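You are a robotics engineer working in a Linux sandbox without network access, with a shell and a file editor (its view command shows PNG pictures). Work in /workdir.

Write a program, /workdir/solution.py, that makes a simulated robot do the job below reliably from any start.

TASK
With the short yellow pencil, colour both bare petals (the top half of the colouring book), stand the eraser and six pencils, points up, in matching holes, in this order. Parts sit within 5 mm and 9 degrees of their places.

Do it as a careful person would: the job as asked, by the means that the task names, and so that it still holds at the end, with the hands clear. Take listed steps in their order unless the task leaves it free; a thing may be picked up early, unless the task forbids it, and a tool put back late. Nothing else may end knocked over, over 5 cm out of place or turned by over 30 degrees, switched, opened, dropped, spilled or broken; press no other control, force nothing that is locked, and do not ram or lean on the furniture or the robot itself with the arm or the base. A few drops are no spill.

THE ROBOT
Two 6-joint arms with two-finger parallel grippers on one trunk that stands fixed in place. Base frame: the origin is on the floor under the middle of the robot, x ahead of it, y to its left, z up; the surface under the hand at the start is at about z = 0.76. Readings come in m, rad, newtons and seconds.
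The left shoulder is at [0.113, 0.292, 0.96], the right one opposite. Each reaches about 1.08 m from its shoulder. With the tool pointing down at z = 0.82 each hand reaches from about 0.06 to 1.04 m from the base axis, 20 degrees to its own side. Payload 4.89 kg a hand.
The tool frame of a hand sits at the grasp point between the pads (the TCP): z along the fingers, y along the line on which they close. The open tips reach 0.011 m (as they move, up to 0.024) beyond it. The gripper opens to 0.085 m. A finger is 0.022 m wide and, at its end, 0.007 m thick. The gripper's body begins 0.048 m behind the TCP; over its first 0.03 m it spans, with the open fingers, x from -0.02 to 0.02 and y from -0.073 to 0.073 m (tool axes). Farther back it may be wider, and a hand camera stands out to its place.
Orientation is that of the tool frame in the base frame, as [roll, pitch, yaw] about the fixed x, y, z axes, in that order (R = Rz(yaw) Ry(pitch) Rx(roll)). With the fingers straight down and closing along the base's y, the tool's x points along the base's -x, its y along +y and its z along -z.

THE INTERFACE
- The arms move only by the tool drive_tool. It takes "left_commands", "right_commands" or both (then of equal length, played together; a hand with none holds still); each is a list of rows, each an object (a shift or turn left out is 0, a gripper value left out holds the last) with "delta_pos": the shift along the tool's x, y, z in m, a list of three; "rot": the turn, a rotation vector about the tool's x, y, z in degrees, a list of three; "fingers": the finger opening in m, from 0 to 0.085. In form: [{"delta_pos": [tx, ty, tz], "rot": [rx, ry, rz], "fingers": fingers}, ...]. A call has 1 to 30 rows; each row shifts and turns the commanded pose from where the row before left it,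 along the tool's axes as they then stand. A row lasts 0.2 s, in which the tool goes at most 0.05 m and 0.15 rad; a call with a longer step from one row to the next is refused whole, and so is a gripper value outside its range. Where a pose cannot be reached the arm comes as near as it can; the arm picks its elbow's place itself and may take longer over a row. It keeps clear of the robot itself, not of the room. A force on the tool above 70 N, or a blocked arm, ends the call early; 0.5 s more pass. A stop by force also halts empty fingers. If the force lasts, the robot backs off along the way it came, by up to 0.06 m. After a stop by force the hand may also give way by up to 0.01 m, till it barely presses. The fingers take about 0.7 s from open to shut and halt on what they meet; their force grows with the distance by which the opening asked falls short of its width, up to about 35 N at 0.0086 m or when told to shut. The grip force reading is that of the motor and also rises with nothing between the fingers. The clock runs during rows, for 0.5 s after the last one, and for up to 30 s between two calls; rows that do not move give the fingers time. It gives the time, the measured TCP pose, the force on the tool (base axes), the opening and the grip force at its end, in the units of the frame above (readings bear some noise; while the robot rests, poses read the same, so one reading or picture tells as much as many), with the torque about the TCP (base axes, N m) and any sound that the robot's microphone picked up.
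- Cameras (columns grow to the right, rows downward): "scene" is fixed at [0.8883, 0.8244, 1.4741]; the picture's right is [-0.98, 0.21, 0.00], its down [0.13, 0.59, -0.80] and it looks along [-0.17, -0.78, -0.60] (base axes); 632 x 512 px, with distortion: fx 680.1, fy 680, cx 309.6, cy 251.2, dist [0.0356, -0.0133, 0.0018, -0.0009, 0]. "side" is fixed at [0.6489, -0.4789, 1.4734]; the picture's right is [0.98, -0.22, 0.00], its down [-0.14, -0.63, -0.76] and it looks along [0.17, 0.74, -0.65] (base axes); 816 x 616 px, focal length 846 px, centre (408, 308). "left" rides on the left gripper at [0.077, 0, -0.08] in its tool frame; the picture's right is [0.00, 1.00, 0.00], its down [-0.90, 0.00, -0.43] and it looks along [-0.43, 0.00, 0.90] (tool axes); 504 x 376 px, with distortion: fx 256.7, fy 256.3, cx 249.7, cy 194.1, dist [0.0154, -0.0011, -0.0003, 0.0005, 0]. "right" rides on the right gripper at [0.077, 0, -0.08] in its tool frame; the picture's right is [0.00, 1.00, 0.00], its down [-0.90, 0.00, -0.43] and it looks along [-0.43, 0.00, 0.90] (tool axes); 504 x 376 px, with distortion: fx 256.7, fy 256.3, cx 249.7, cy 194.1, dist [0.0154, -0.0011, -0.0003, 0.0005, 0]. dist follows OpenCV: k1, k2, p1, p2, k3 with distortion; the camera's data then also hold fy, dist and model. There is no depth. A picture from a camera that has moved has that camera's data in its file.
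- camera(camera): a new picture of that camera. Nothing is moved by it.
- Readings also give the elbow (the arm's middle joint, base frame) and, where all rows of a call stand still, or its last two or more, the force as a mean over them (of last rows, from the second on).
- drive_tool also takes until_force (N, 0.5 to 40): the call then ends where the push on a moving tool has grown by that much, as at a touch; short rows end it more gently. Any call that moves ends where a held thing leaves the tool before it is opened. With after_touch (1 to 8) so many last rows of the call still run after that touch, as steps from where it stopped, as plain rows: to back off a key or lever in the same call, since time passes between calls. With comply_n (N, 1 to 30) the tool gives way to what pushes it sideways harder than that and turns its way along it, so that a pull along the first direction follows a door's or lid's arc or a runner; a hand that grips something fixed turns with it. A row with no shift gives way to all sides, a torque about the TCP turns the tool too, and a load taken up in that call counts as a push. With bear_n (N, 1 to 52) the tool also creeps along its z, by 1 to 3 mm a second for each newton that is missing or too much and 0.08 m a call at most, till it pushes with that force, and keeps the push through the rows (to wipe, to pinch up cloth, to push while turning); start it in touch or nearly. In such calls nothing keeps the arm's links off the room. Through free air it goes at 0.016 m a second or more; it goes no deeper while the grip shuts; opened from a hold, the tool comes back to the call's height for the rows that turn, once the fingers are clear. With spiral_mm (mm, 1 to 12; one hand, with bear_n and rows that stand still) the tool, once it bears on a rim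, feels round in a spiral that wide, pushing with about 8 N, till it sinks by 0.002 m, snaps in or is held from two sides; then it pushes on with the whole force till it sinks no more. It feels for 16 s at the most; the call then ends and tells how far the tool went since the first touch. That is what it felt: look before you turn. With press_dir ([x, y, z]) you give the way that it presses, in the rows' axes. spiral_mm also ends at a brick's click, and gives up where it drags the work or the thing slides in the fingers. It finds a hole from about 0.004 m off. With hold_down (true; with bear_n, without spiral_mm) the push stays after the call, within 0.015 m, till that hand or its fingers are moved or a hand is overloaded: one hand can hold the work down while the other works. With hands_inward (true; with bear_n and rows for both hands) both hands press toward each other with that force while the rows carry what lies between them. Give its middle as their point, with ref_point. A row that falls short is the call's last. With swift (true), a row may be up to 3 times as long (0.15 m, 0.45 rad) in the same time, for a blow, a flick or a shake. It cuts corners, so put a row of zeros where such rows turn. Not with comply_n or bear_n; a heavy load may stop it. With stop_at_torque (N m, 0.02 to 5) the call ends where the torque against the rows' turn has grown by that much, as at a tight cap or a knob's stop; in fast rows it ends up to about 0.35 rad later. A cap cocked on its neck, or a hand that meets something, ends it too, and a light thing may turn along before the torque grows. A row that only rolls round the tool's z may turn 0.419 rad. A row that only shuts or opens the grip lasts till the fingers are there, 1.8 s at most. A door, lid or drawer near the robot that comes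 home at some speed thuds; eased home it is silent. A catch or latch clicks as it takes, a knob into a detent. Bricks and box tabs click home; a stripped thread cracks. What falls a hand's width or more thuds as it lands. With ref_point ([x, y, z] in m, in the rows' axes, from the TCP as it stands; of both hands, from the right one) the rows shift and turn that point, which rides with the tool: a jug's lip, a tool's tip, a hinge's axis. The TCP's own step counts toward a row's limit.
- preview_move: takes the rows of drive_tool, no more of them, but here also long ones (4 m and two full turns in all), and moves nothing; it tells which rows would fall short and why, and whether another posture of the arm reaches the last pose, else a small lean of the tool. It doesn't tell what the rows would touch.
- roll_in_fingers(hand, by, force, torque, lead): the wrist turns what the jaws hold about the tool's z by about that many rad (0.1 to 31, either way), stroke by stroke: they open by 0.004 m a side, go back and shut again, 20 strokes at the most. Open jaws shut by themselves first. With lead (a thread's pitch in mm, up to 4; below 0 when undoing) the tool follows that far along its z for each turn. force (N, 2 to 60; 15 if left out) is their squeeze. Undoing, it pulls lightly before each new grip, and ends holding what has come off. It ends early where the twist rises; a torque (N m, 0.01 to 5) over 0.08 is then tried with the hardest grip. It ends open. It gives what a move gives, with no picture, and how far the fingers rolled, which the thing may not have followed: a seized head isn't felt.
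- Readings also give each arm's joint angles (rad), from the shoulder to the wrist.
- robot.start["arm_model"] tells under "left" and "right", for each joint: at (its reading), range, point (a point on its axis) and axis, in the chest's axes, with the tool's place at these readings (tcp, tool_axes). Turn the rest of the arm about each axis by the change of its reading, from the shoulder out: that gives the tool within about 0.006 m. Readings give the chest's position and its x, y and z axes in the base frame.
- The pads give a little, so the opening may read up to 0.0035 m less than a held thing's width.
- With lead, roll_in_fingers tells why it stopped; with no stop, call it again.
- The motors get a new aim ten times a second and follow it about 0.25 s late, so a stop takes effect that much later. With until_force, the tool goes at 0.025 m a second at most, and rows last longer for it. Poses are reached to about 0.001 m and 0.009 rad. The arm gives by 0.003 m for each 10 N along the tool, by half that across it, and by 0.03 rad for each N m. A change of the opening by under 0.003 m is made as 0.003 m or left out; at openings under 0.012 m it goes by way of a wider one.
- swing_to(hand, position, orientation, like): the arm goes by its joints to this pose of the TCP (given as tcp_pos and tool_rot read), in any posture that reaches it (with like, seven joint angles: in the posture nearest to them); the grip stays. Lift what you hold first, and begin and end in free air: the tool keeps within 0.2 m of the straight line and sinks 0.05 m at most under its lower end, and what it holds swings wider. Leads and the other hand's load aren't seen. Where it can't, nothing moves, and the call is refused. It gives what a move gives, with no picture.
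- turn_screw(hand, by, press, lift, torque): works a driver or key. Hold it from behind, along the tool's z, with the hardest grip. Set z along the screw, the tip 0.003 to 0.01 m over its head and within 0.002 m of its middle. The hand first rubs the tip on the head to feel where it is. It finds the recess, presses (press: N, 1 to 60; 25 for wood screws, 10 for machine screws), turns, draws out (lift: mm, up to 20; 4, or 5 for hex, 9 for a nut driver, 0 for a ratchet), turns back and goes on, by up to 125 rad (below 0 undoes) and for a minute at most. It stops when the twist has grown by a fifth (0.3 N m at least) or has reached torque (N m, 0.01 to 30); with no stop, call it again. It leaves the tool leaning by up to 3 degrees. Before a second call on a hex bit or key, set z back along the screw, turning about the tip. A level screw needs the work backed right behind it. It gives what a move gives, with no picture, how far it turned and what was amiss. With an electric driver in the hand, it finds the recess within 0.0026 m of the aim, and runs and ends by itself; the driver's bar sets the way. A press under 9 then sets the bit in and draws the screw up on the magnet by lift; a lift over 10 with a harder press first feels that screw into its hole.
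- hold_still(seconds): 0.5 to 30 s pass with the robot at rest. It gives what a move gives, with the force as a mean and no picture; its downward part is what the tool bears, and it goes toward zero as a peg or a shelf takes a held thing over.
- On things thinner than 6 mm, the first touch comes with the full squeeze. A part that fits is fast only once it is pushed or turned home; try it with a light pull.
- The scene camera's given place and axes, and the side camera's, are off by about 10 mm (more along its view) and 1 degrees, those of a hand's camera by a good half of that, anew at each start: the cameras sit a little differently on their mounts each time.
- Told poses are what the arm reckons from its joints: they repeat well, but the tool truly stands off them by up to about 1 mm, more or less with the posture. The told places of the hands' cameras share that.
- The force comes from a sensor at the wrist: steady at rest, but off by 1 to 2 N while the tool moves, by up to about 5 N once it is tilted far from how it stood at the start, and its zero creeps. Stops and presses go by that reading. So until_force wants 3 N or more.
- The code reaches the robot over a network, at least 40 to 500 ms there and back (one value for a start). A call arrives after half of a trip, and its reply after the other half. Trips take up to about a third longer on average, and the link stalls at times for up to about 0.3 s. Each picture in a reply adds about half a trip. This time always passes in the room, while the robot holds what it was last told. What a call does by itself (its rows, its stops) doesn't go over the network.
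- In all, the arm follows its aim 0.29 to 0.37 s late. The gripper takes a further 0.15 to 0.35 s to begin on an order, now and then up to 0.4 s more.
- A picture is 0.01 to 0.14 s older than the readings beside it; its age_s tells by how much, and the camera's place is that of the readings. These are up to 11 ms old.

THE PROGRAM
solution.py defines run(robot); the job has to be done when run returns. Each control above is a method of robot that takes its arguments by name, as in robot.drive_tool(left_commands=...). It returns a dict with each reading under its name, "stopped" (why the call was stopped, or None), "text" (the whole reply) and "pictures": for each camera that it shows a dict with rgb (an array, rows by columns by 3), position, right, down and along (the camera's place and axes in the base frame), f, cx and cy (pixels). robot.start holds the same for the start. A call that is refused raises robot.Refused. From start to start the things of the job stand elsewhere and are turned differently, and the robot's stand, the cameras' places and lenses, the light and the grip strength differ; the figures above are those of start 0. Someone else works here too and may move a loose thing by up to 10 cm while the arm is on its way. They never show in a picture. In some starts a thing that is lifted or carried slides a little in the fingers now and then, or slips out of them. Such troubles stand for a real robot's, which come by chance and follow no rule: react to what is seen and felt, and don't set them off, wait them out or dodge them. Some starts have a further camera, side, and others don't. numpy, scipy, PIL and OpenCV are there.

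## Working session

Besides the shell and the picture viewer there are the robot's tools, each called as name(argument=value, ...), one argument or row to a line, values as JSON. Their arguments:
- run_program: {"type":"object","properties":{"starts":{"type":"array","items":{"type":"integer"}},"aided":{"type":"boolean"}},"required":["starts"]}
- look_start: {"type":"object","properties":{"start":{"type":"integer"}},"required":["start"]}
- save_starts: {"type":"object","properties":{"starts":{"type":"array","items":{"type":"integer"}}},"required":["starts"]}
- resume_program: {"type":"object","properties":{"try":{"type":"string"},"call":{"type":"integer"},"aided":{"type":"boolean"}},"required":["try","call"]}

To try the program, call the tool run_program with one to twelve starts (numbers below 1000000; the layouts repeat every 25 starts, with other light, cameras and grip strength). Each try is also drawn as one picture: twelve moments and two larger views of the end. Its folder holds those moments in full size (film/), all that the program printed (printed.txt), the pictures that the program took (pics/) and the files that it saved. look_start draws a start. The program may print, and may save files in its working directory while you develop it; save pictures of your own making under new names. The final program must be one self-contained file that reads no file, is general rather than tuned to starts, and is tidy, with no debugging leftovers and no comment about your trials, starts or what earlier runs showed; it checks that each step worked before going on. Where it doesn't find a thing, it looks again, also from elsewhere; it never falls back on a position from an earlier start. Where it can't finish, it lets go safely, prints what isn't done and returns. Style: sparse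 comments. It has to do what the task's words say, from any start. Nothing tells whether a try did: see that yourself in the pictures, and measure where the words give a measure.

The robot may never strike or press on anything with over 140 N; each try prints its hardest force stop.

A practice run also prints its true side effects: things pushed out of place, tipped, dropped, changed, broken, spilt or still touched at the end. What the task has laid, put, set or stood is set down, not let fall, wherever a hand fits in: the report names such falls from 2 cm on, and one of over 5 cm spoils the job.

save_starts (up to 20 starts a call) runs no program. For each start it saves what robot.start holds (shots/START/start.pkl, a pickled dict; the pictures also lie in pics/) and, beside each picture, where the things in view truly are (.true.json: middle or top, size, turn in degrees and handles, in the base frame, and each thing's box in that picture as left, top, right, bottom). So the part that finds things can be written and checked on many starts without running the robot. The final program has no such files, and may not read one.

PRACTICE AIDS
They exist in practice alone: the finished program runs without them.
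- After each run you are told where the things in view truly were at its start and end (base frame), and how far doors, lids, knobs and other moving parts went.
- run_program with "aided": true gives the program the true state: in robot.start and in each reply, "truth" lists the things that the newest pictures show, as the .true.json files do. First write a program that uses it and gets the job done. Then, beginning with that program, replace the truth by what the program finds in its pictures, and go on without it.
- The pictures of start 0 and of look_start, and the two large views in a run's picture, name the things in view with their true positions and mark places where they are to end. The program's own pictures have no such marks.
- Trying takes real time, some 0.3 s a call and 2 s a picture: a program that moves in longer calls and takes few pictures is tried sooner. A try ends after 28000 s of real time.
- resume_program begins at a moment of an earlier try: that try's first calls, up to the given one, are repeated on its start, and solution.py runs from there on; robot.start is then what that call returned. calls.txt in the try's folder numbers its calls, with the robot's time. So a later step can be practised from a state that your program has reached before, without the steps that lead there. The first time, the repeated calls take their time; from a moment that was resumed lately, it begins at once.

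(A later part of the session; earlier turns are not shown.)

View /workdir/v/a.png

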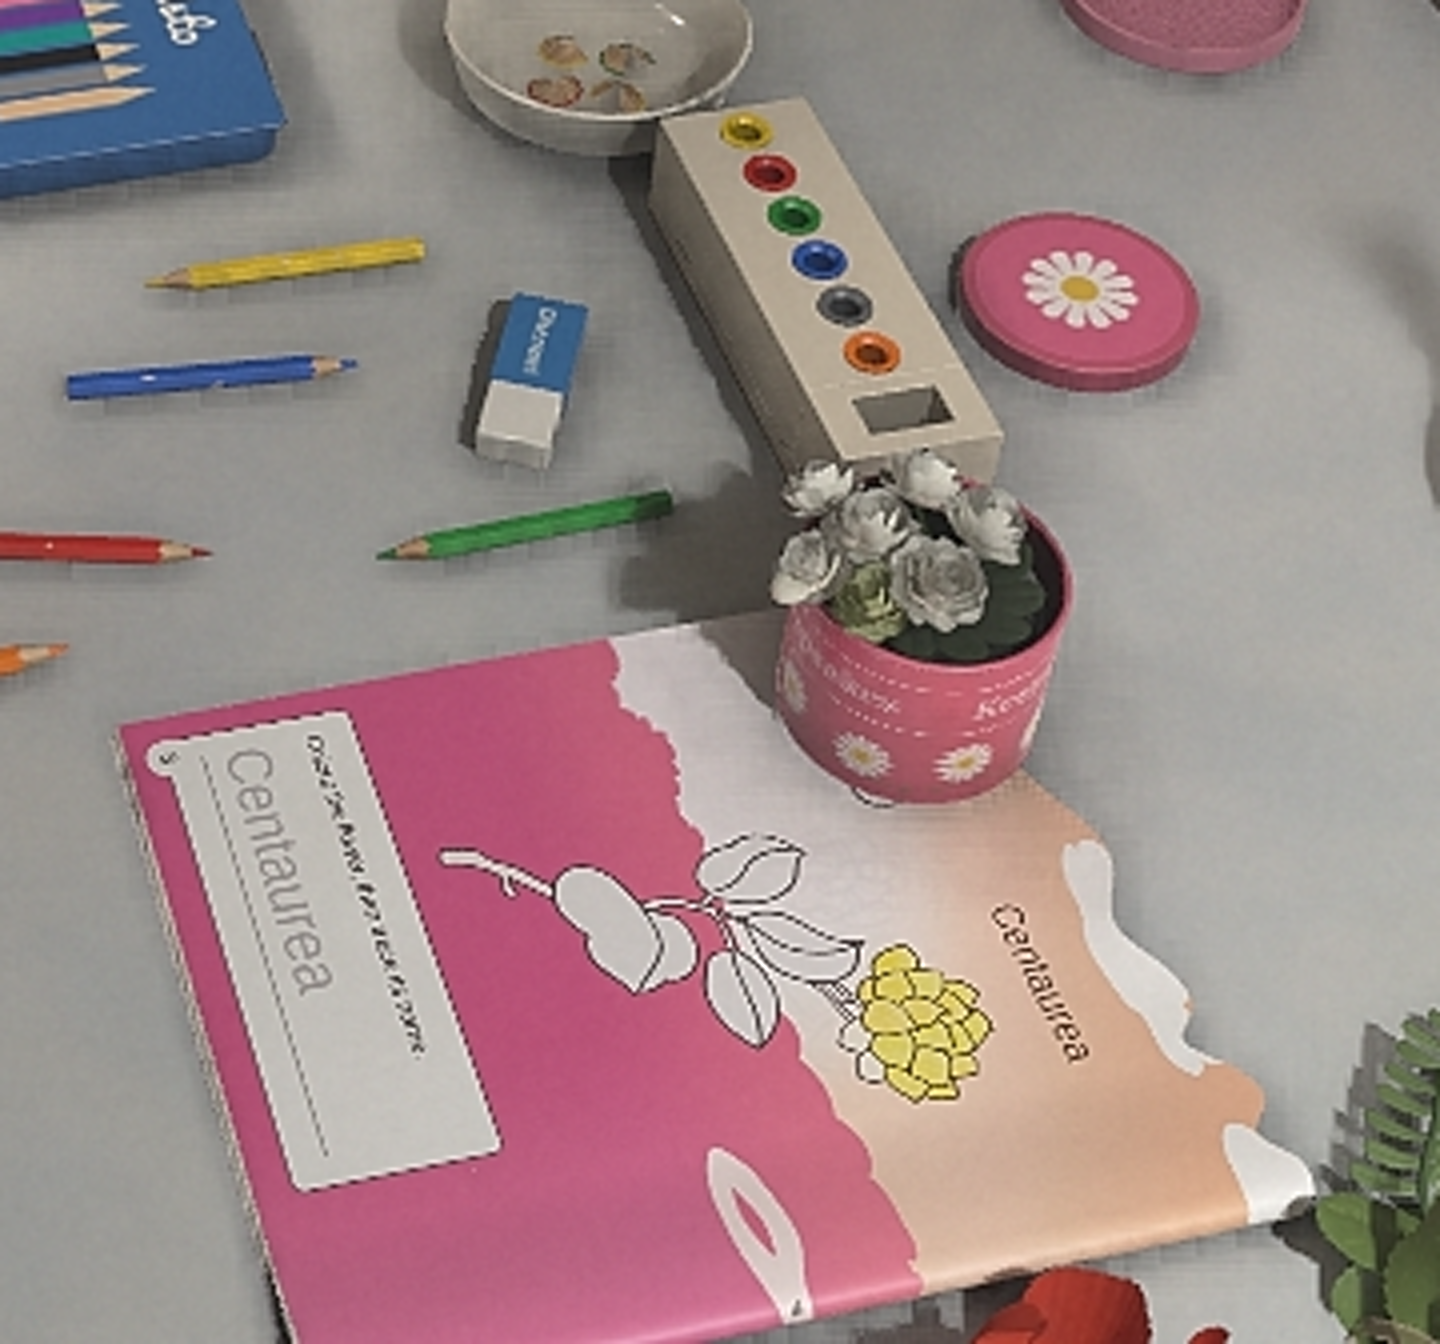

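View /workdir/v/b.png

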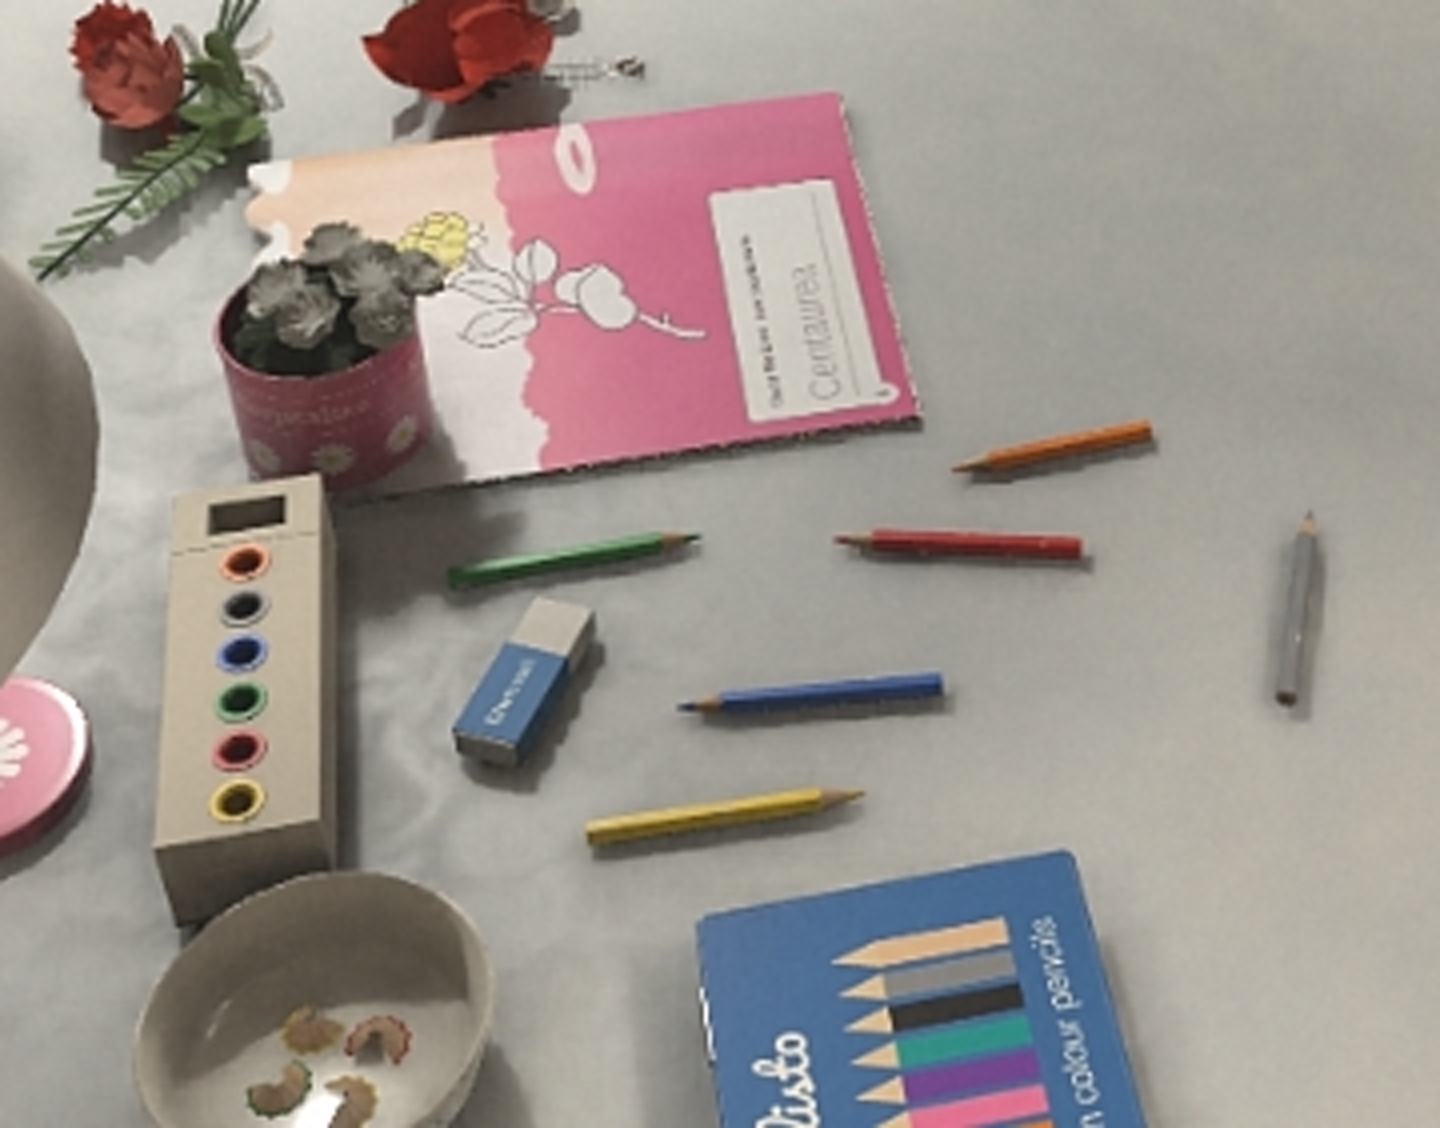

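View /workdir/v/m0.png

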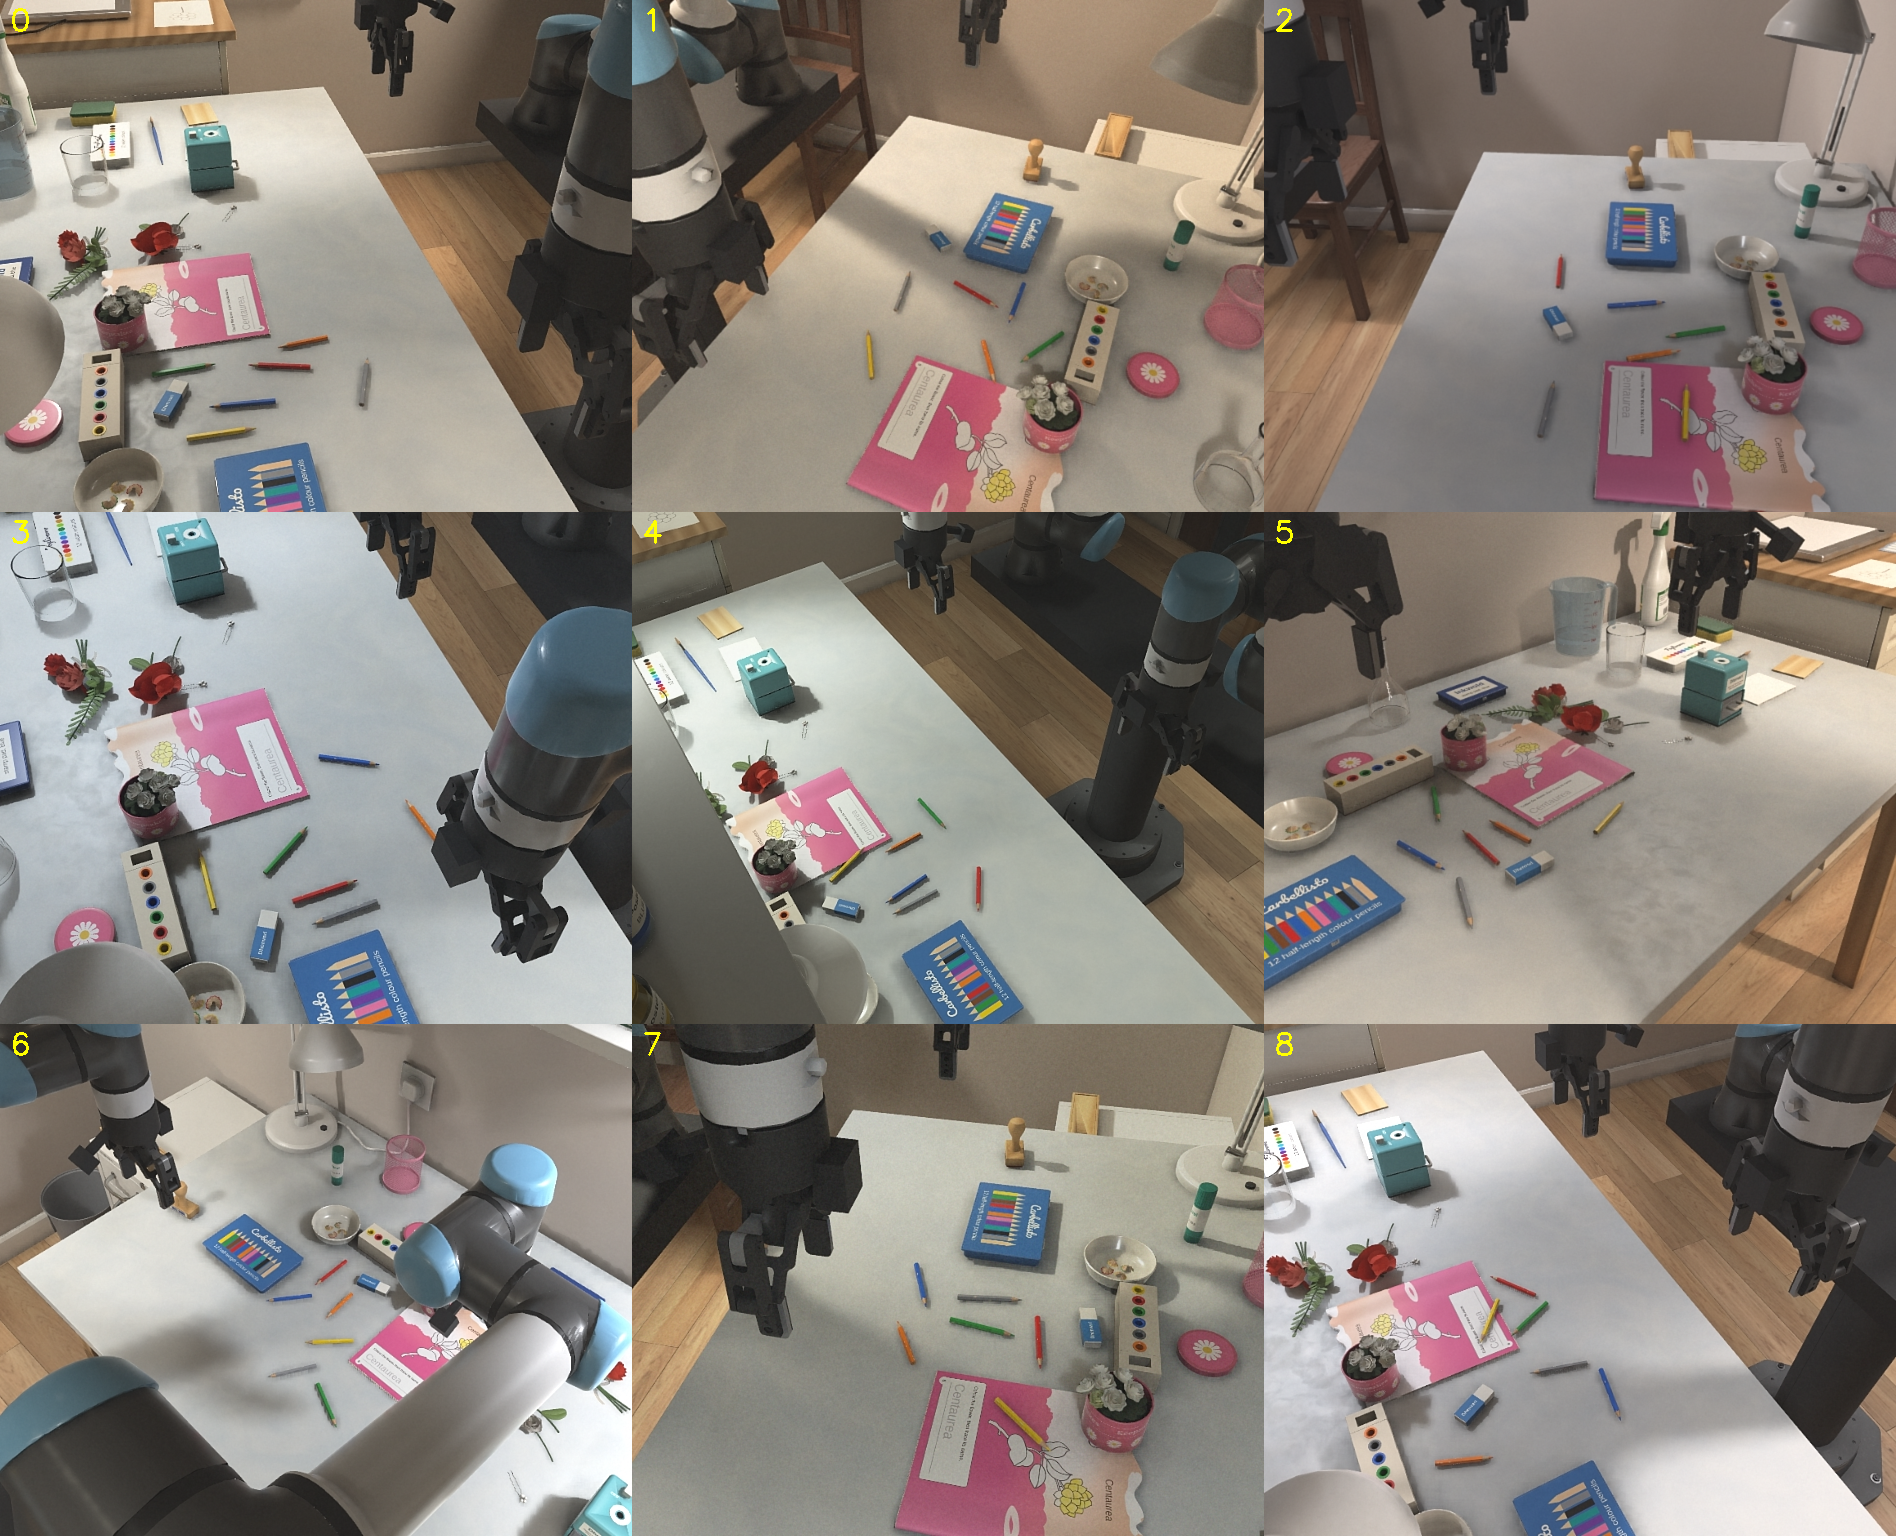

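View /workdir/v/m1.png

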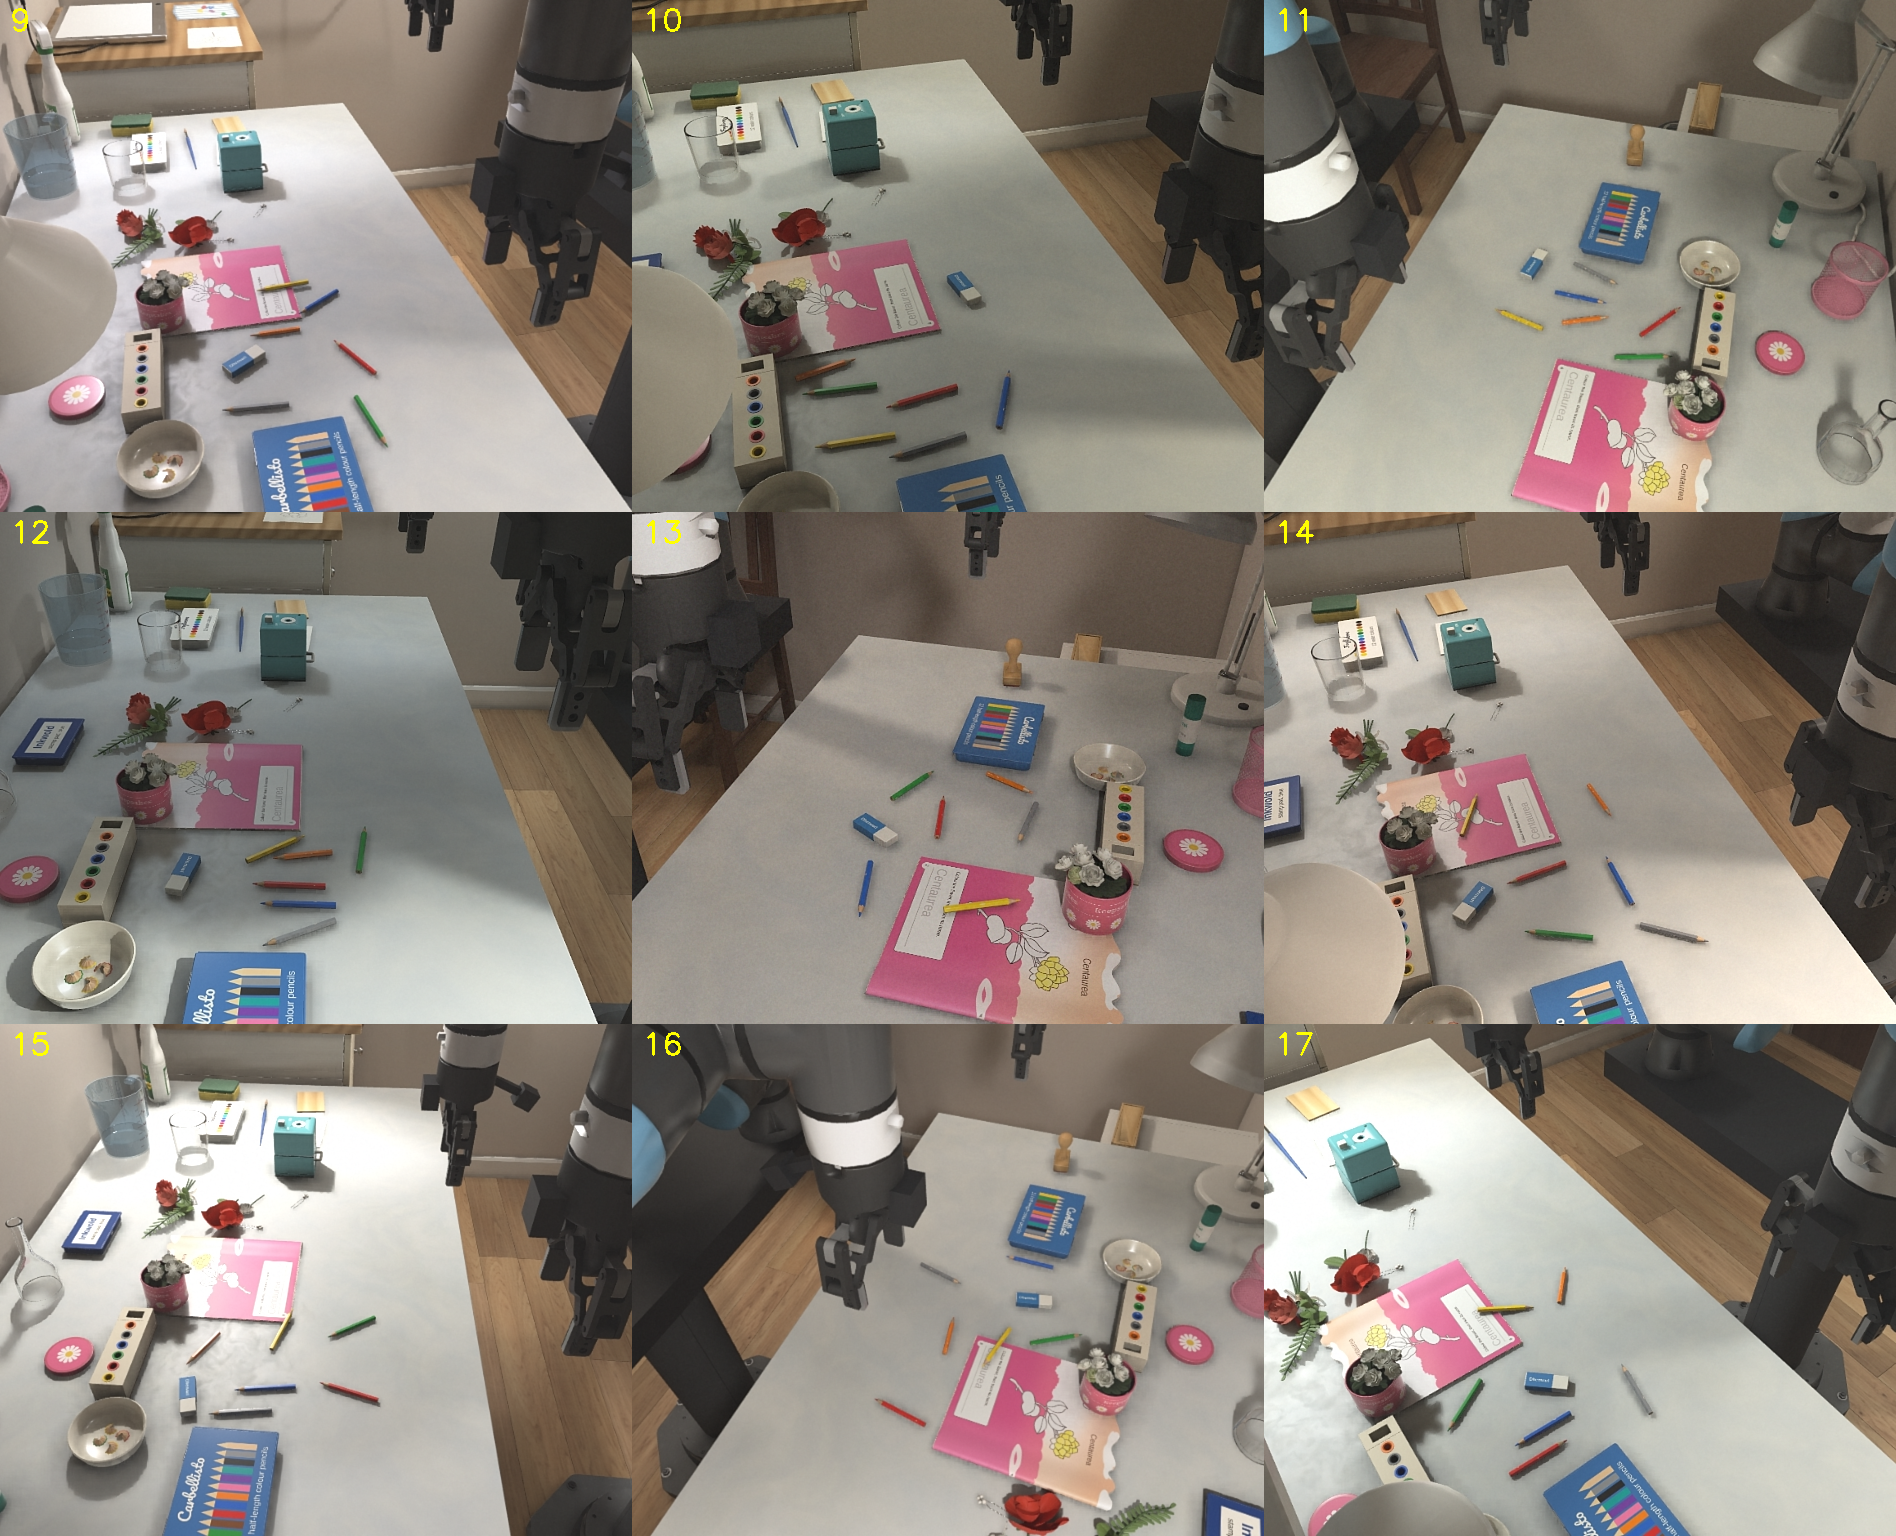

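View /workdir/v/m2.png

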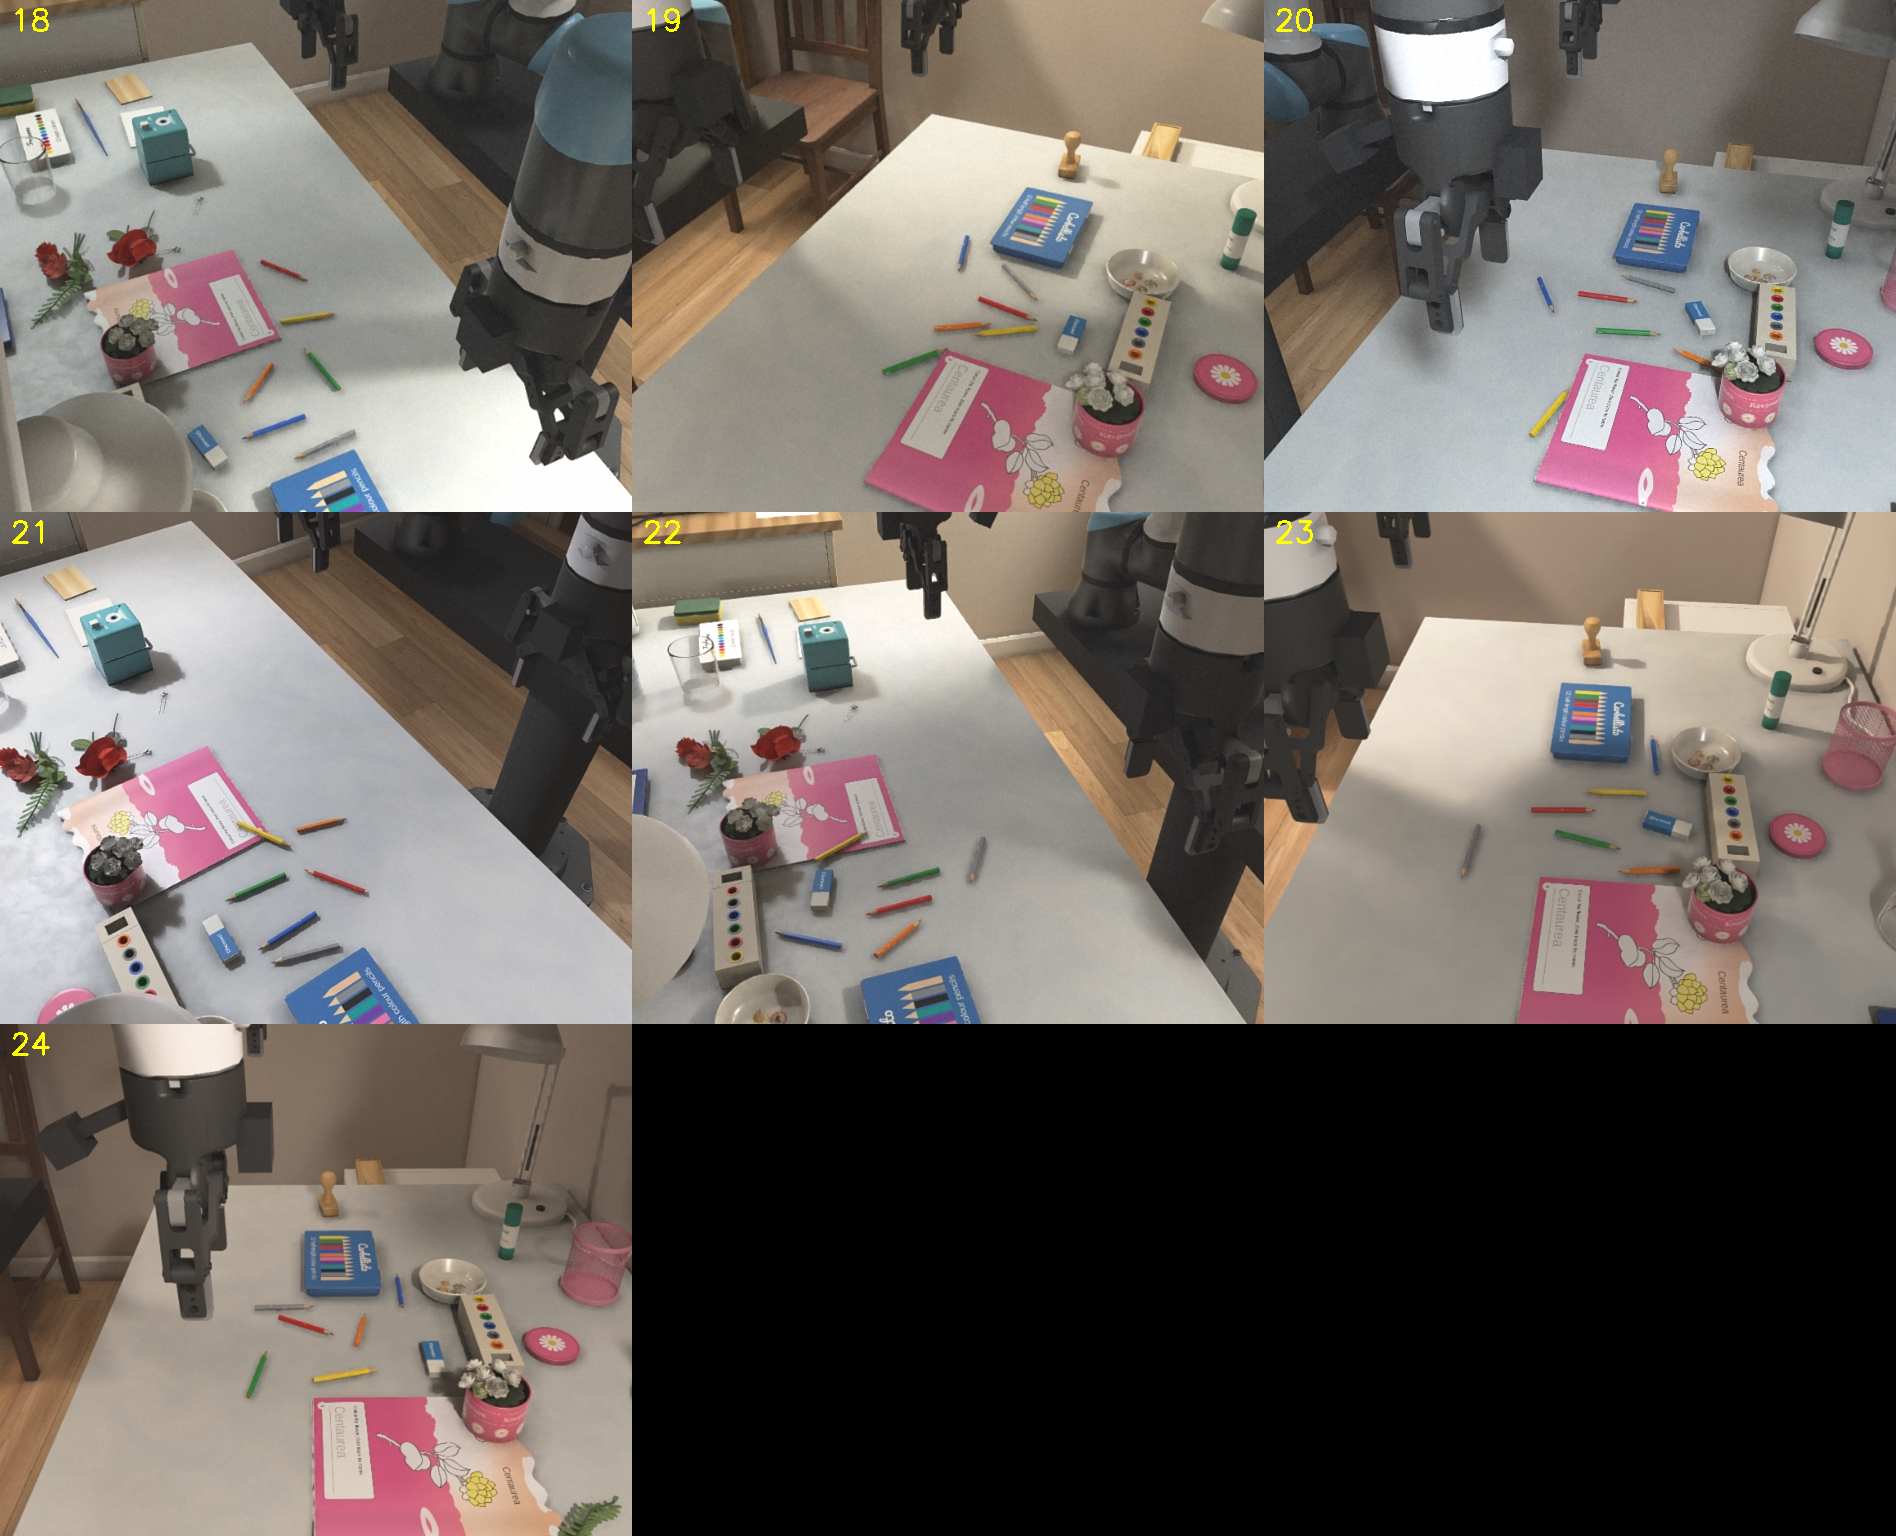

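```bash
cd /workdir; python3 -c "
import json,glob
names=set()
for s in range(25):
    T={}
    for f in glob.glob(f'shots/{s}/pics/*.true.json'):
        for t in json.load(open(f))['things']:
            T[t['name']]=t; names.add(t['name'])
    o=f'{s:2d} '
    for n in ['short yellow pencil','short red pencil','short green pencil','short blue pencil','short grey pencil','worn orange pencil','white eraser']:
        t=T.get(n)
        o+= '%s %.2f %5.2f %.3f %4d|'%(n.split()[1][:3],*t['centre'],t['yaw']) if t else ' none |'
    b=T['top half of the colouring book']
    print(o,b['centre'],b['axis'])
print(names)
"
```

```text
 0 yel 0.87  0.25 0.763  178|red 0.78  0.15 0.763  -15|gre 0.91  0.13 0.763 -179|blu 0.83  0.21 0.763   -6|gre 0.67  0.21 0.763 -112|ora 0.73  0.12 0.763    4|era 0.93  0.19 0.766 -119| [0.896, -0.031, 0.764] [1.0, 0.0, 0.0]
 1 yel 0.61 -0.13 0.763  122|red 0.72  0.03 0.763  -16|gre 0.84 -0.03 0.763 -120|blu 0.78  0.04 0.763  -89|gre 0.60 -0.00 0.763  100|ora 0.78 -0.08 0.765  -58|era 0.61  0.13 0.766  142| [0.796, -0.231, 0.764] [1.0, 0.0, 0.0]
 2 yel 0.88  0.01 0.768   85|red 0.69  0.28 0.763   93|gre 0.90  0.15 0.763 -163|blu 0.82  0.21 0.763   11|gre 0.71  0.00 0.763   86|ora 0.84  0.10 0.763   17|era 0.70  0.16 0.766  -61| [0.896, -0.031, 0.764] [1.0, 0.0, 0.0]
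 3 yel 0.84  0.01 0.763  -93|red 0.71  0.08 0.763  180|gre 0.73  0.01 0.763 -148|blu 0.60 -0.10 0.763  151|gre 0.69  0.11 0.763    0|ora 0.55  0.03 0.763  -80|era 0.80  0.11 0.766 -120| [0.796, -0.181, 0.764] [1.0, 0.0, 0.0]
 4 yel 0.87  0.10 0.767 -162|red 0.70  0.26 0.763   55|gre 0.68  0.08 0.763   94|blu 0.81  0.20 0.763    5|gre 0.81  0.23 0.763   -2|ora 0.77  0.11 0.763    0|era 0.92  0.17 0.766  -49| [0.896, -0.031, 0.764] [1.0, 0.0, 0.0]
 5 yel 0.68 -0.05 0.763  -75|red 0.75  0.12 0.763   -7|gre 0.87  0.10 0.763  150|blu 0.79  0.19 0.763 -173|gre 0.68  0.20 0.763  152|ora 0.75  0.07 0.763    6|era 0.67  0.10 0.766  -95| [0.846, -0.081, 0.764] [1.0, 0.0, 0.0]
 6 yel 0.68 -0.06 0.763  137|red 0.80  0.05 0.763  179|gre 0.59 -0.14 0.763 -115|blu 0.70  0.06 0.763  143|gre 0.59 -0.06 0.763  150|ora 0.75 -0.02 0.763 -177|era 0.83 -0.03 0.766  -75| [0.796, -0.231, 0.764] [1.0, 0.0, 0.0]
 7 yel 0.74  0.03 0.768  -40|red 0.74  0.16 0.763  -82|gre 0.67  0.17 0.763   -8|blu 0.57  0.23 0.763  -68|gre 0.67  0.23 0.763    8|ora 0.58  0.13 0.763  120|era 0.81  0.20 0.766   99| [0.746, -0.031, 0.764] [1.0, 0.0, 0.0]
 8 yel 0.75 -0.18 0.768   50|red 0.69 -0.23 0.763  -55|gre 0.69 -0.16 0.765   25|blu 0.64  0.02 0.763   79|gre 0.69 -0.05 0.763  -14|ora 0.86  0.02 0.763  159|era 0.82 -0.05 0.766 -152| [0.846, -0.231, 0.764] [1.0, 0.0, 0.0]
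 9 yel 0.79 -0.04 0.768    4|red 0.72  0.14 0.763  -63|gre 0.73  0.26 0.763  101|blu 0.74  0.01 0.765   33|gre 0.87  0.20 0.763   -6|ora 0.82  0.06 0.763    0|era 0.88  0.12 0.766 -149| [0.896, -0.081, 0.764] [1.0, 0.0, 0.0]
10 yel 0.86  0.08 0.763   -5|red 0.78  0.04 0.763    5|gre 0.87  0.01 0.763   -7|blu 0.69  0.07 0.763 -117|gre 0.79  0.11 0.763    4|ora 0.88 -0.03 0.763 -170|era 0.68 -0.13 0.766  102| [0.846, -0.181, 0.764] [1.0, 0.0, 0.0]
11 yel 0.56  0.09 0.763  170|red 0.78  0.15 0.763   53|gre 0.77  0.08 0.763   17|blu 0.65  0.16 0.763    0|gre 0.66  0.21 0.763  -17|ora 0.67  0.12 0.763   24|era 0.55  0.21 0.766   79| [0.76, -0.078, 0.764] [1.0, 0.0, 0.0]
12 yel 0.71  0.07 0.763 -145|red 0.69  0.14 0.763   -2|gre 0.60  0.07 0.763  -99|blu 0.68  0.17 0.763   -1|gre 0.67  0.21 0.763   25|ora 0.67  0.09 0.763   10|era 0.82  0.13 0.766   78| [0.796, -0.081, 0.764] [1.0, 0.0, 0.0]
13 yel 0.72 -0.17 0.768   24|red 0.63 -0.03 0.763   98|gre 0.58  0.03 0.763   64|blu 0.58 -0.18 0.763  -79|gre 0.74 -0.01 0.763  -98|ora 0.71  0.07 0.763  -23|era 0.56 -0.08 0.766  -29| [0.746, -0.231, 0.764] [1.0, 0.0, 0.0]
14 yel 0.84 -0.06 0.768 -116|red 0.78  0.08 0.763    6|gre 0.78  0.18 0.763  -25|blu 0.67  0.13 0.763  -87|gre 0.64  0.23 0.763  145|ora 0.64 -0.02 0.763   98|era 0.87  0.10 0.766   42| [0.846, -0.081, 0.764] [1.0, 0.0, 0.0]
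15 yel 0.79  0.01 0.767 -106|red 0.68  0.12 0.763  -16|gre 0.68 -0.01 0.763   34|blu 0.80  0.12 0.763    9|gre 0.83  0.16 0.763    9|ora 0.90  0.05 0.763   62|era 0.90  0.14 0.766  105| [0.896, -0.131, 0.764] [1.0, 0.0, 0.0]
16 yel 0.71  0.02 0.768 -104|red 0.61 -0.13 0.763  171|gre 0.80  0.07 0.763   31|blu 0.72  0.23 0.763 -179|gre 0.57  0.14 0.763  -14|ora 0.63  0.02 0.763   98|era 0.75  0.14 0.766   13| [0.796, -0.081, 0.764] [1.0, 0.0, 0.0]
17 yel 0.71 -0.08 0.767  153|red 0.81  0.15 0.763  178|gre 0.85  0.03 0.763   30|blu 0.78  0.12 0.763   -2|gre 0.64  0.15 0.763 -101|ora 0.61 -0.07 0.763 -132|era 0.74  0.07 0.766  138| [0.846, -0.131, 0.764] [1.0, 0.0, 0.0]
18 yel 0.62  0.02 0.763  167|red 0.62 -0.09 0.763  126|gre 0.65  0.11 0.763  -80|blu 0.74  0.17 0.763   -2|gre 0.69  0.23 0.763    2|ora 0.74  0.10 0.763   37|era 0.83  0.17 0.766  104| [0.796, -0.081, 0.764] [1.0, 0.0, 0.0]
19 yel 0.75  0.15 0.763 -148|red 0.74  0.19 0.763   -6|gre 0.67  0.06 0.765   50|blu 0.63  0.28 0.763  -75|gre 0.73  0.25 0.763  -37|ora 0.69  0.14 0.763   32|era 0.83  0.18 0.766  -90| [0.811, -0.03, 0.764] [1.0, 0.0, 0.0]
20 yel 0.67 -0.17 0.763   75|red 0.68  0.06 0.763    2|gre 0.72 -0.01 0.763   10|blu 0.59  0.05 0.763  -58|gre 0.73  0.12 0.763  167|ora 0.82 -0.04 0.763  161|era 0.81  0.05 0.766  -64| [0.796, -0.181, 0.764] [1.0, 0.0, 0.0]
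21 yel 0.73  0.04 0.768  120|red 0.69  0.15 0.763  -56|gre 0.79  0.10 0.763   -6|blu 0.78  0.18 0.763    2|gre 0.78  0.22 0.763  -18|ora 0.65  0.06 0.763  164|era 0.86  0.14 0.766  -90| [0.846, -0.081, 0.764] [1.0, 0.0, 0.0]
22 yel 0.71  0.08 0.768 -157|red 0.66  0.20 0.763    2|gre 0.64  0.16 0.763    4|blu 0.78  0.22 0.763  -30|gre 0.54  0.15 0.763   59|ora 0.67  0.25 0.763 -152|era 0.75  0.15 0.766   75| [0.746, -0.031, 0.764] [1.0, 0.0, 0.0]
23 yel 0.81  0.14 0.763 -178|red 0.75  0.10 0.763    5|gre 0.78  0.05 0.763  -14|blu 0.87  0.23 0.763   94|gre 0.64  0.02 0.763  -92|ora 0.86  0.01 0.763 -172|era 0.88  0.09 0.766  -18| [0.846, -0.131, 0.764] [1.0, 0.0, 0.0]
24 yel 0.72  0.03 0.763   14|red 0.67  0.13 0.763  -28|gre 0.61  0.04 0.763   78|blu 0.81  0.22 0.763   89|gre 0.64  0.18 0.763    2|ora 0.75  0.12 0.763   76|era 0.84  0.06 0.766  -90| [0.796, -0.131, 0.764] [1.0, 0.0, 0.0]
{'red fabric rose', 'colouring book', 'rubber stamp', 'white rose arrangement', 'pencil tin lid', 'worn orange pencil', 'pencil shaving', 'short blue pencil', 'short yellow pencil', 'short grey pencil', 'pearl hair pin', 'electric pencil sharpener', 'top half of the colouring book', 'short green pencil', 'white dish', 'white eraser', 'pink daisy tin', 'white fabric blossom', 'blue pencil tin', 'shavings drawer', 'sharpener switch', 'short red pencil'}
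```

```bash
cd /workdir; cat > solution.py <<'EOF'
import numpy as np, pickle, time
from scipy.spatial.transform import Rotation as Rot
def pose(r,h):
    return np.array(r[h+'_tcp_pos']), Rot.from_euler('xyz',r[h+'_tool_rot']).as_matrix()
def rows_to(p0,R0,p1,R1,f=None):
    rv=Rot.from_matrix(R0.T@R1).as_rotvec()
    n=max(1,int(np.ceil(max(np.linalg.norm(p1-p0)/0.04,np.linalg.norm(rv)/0.13))))
    out=[];R=R0
    for i in range(n):
        row={'delta_pos':(R.T@(p1-p0)/n).tolist(),'rot':np.degrees(rv/n).tolist()}
        if f is not None: row['fingers']=f
        out.append(row); R=R@Rot.from_rotvec(rv/n).as_matrix()
    return out
def ori(yaw,tilt):
    return (Rot.from_euler('z',yaw,degrees=True)*Rot.from_euler('y',-tilt,degrees=True)).as_matrix()@np.diag([-1.,1,-1])
def run(robot):
    r=robot.start; log=[]
    def go(h,p,R,f=None):
        nonlocal r
        rows=rows_to(*pose(r,h),np.array(p,float),R,f)
        t=time.time()
        for i in range(0,len(rows),30):
            r=robot.drive_tool(**{h+'_commands':rows[i:i+30]})
        print('go',p,r[h+'_tcp_pos'],r['stopped'],list(r.get('pictures',{})),time.time()-t)
    def pic(c):
        t=time.time()
        q=robot.camera(camera=c); log.append((c,dict(q),dict(r)))
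        print('pic',c,time.time()-t,list(q.keys()))
    go('left',[0.72,0.15,1.0],ori(0,-15)); print(r['text']); pic('left')
    go('left',[0.85,0.15,0.95],ori(0,0)); pic('left')
    go('left',[0.96,0.2,0.87],ori(0,15)); pic('left'); pic('scene'); pic('side')
    go('left',[0.97,0.24,0.86],ori(0,45)); pic('left'); pic('scene'); pic('side')
    go('left',[0.95,0.15,0.90],ori(0,15),0.008); pic('left')
    go('left',[0.7,0.35,1.0],ori(0,0),0.085)
    go('right',[0.85,-0.1,0.9],ori(0,0)); pic('right')
    go('right',[0.945,-0.06,0.80],ori(0,15)); pic('right'); pic('scene'); pic('side')
    print(r['text'])
    pickle.dump(log,open('log.pkl','wb'))
EOF
```

```text
(no output)
```

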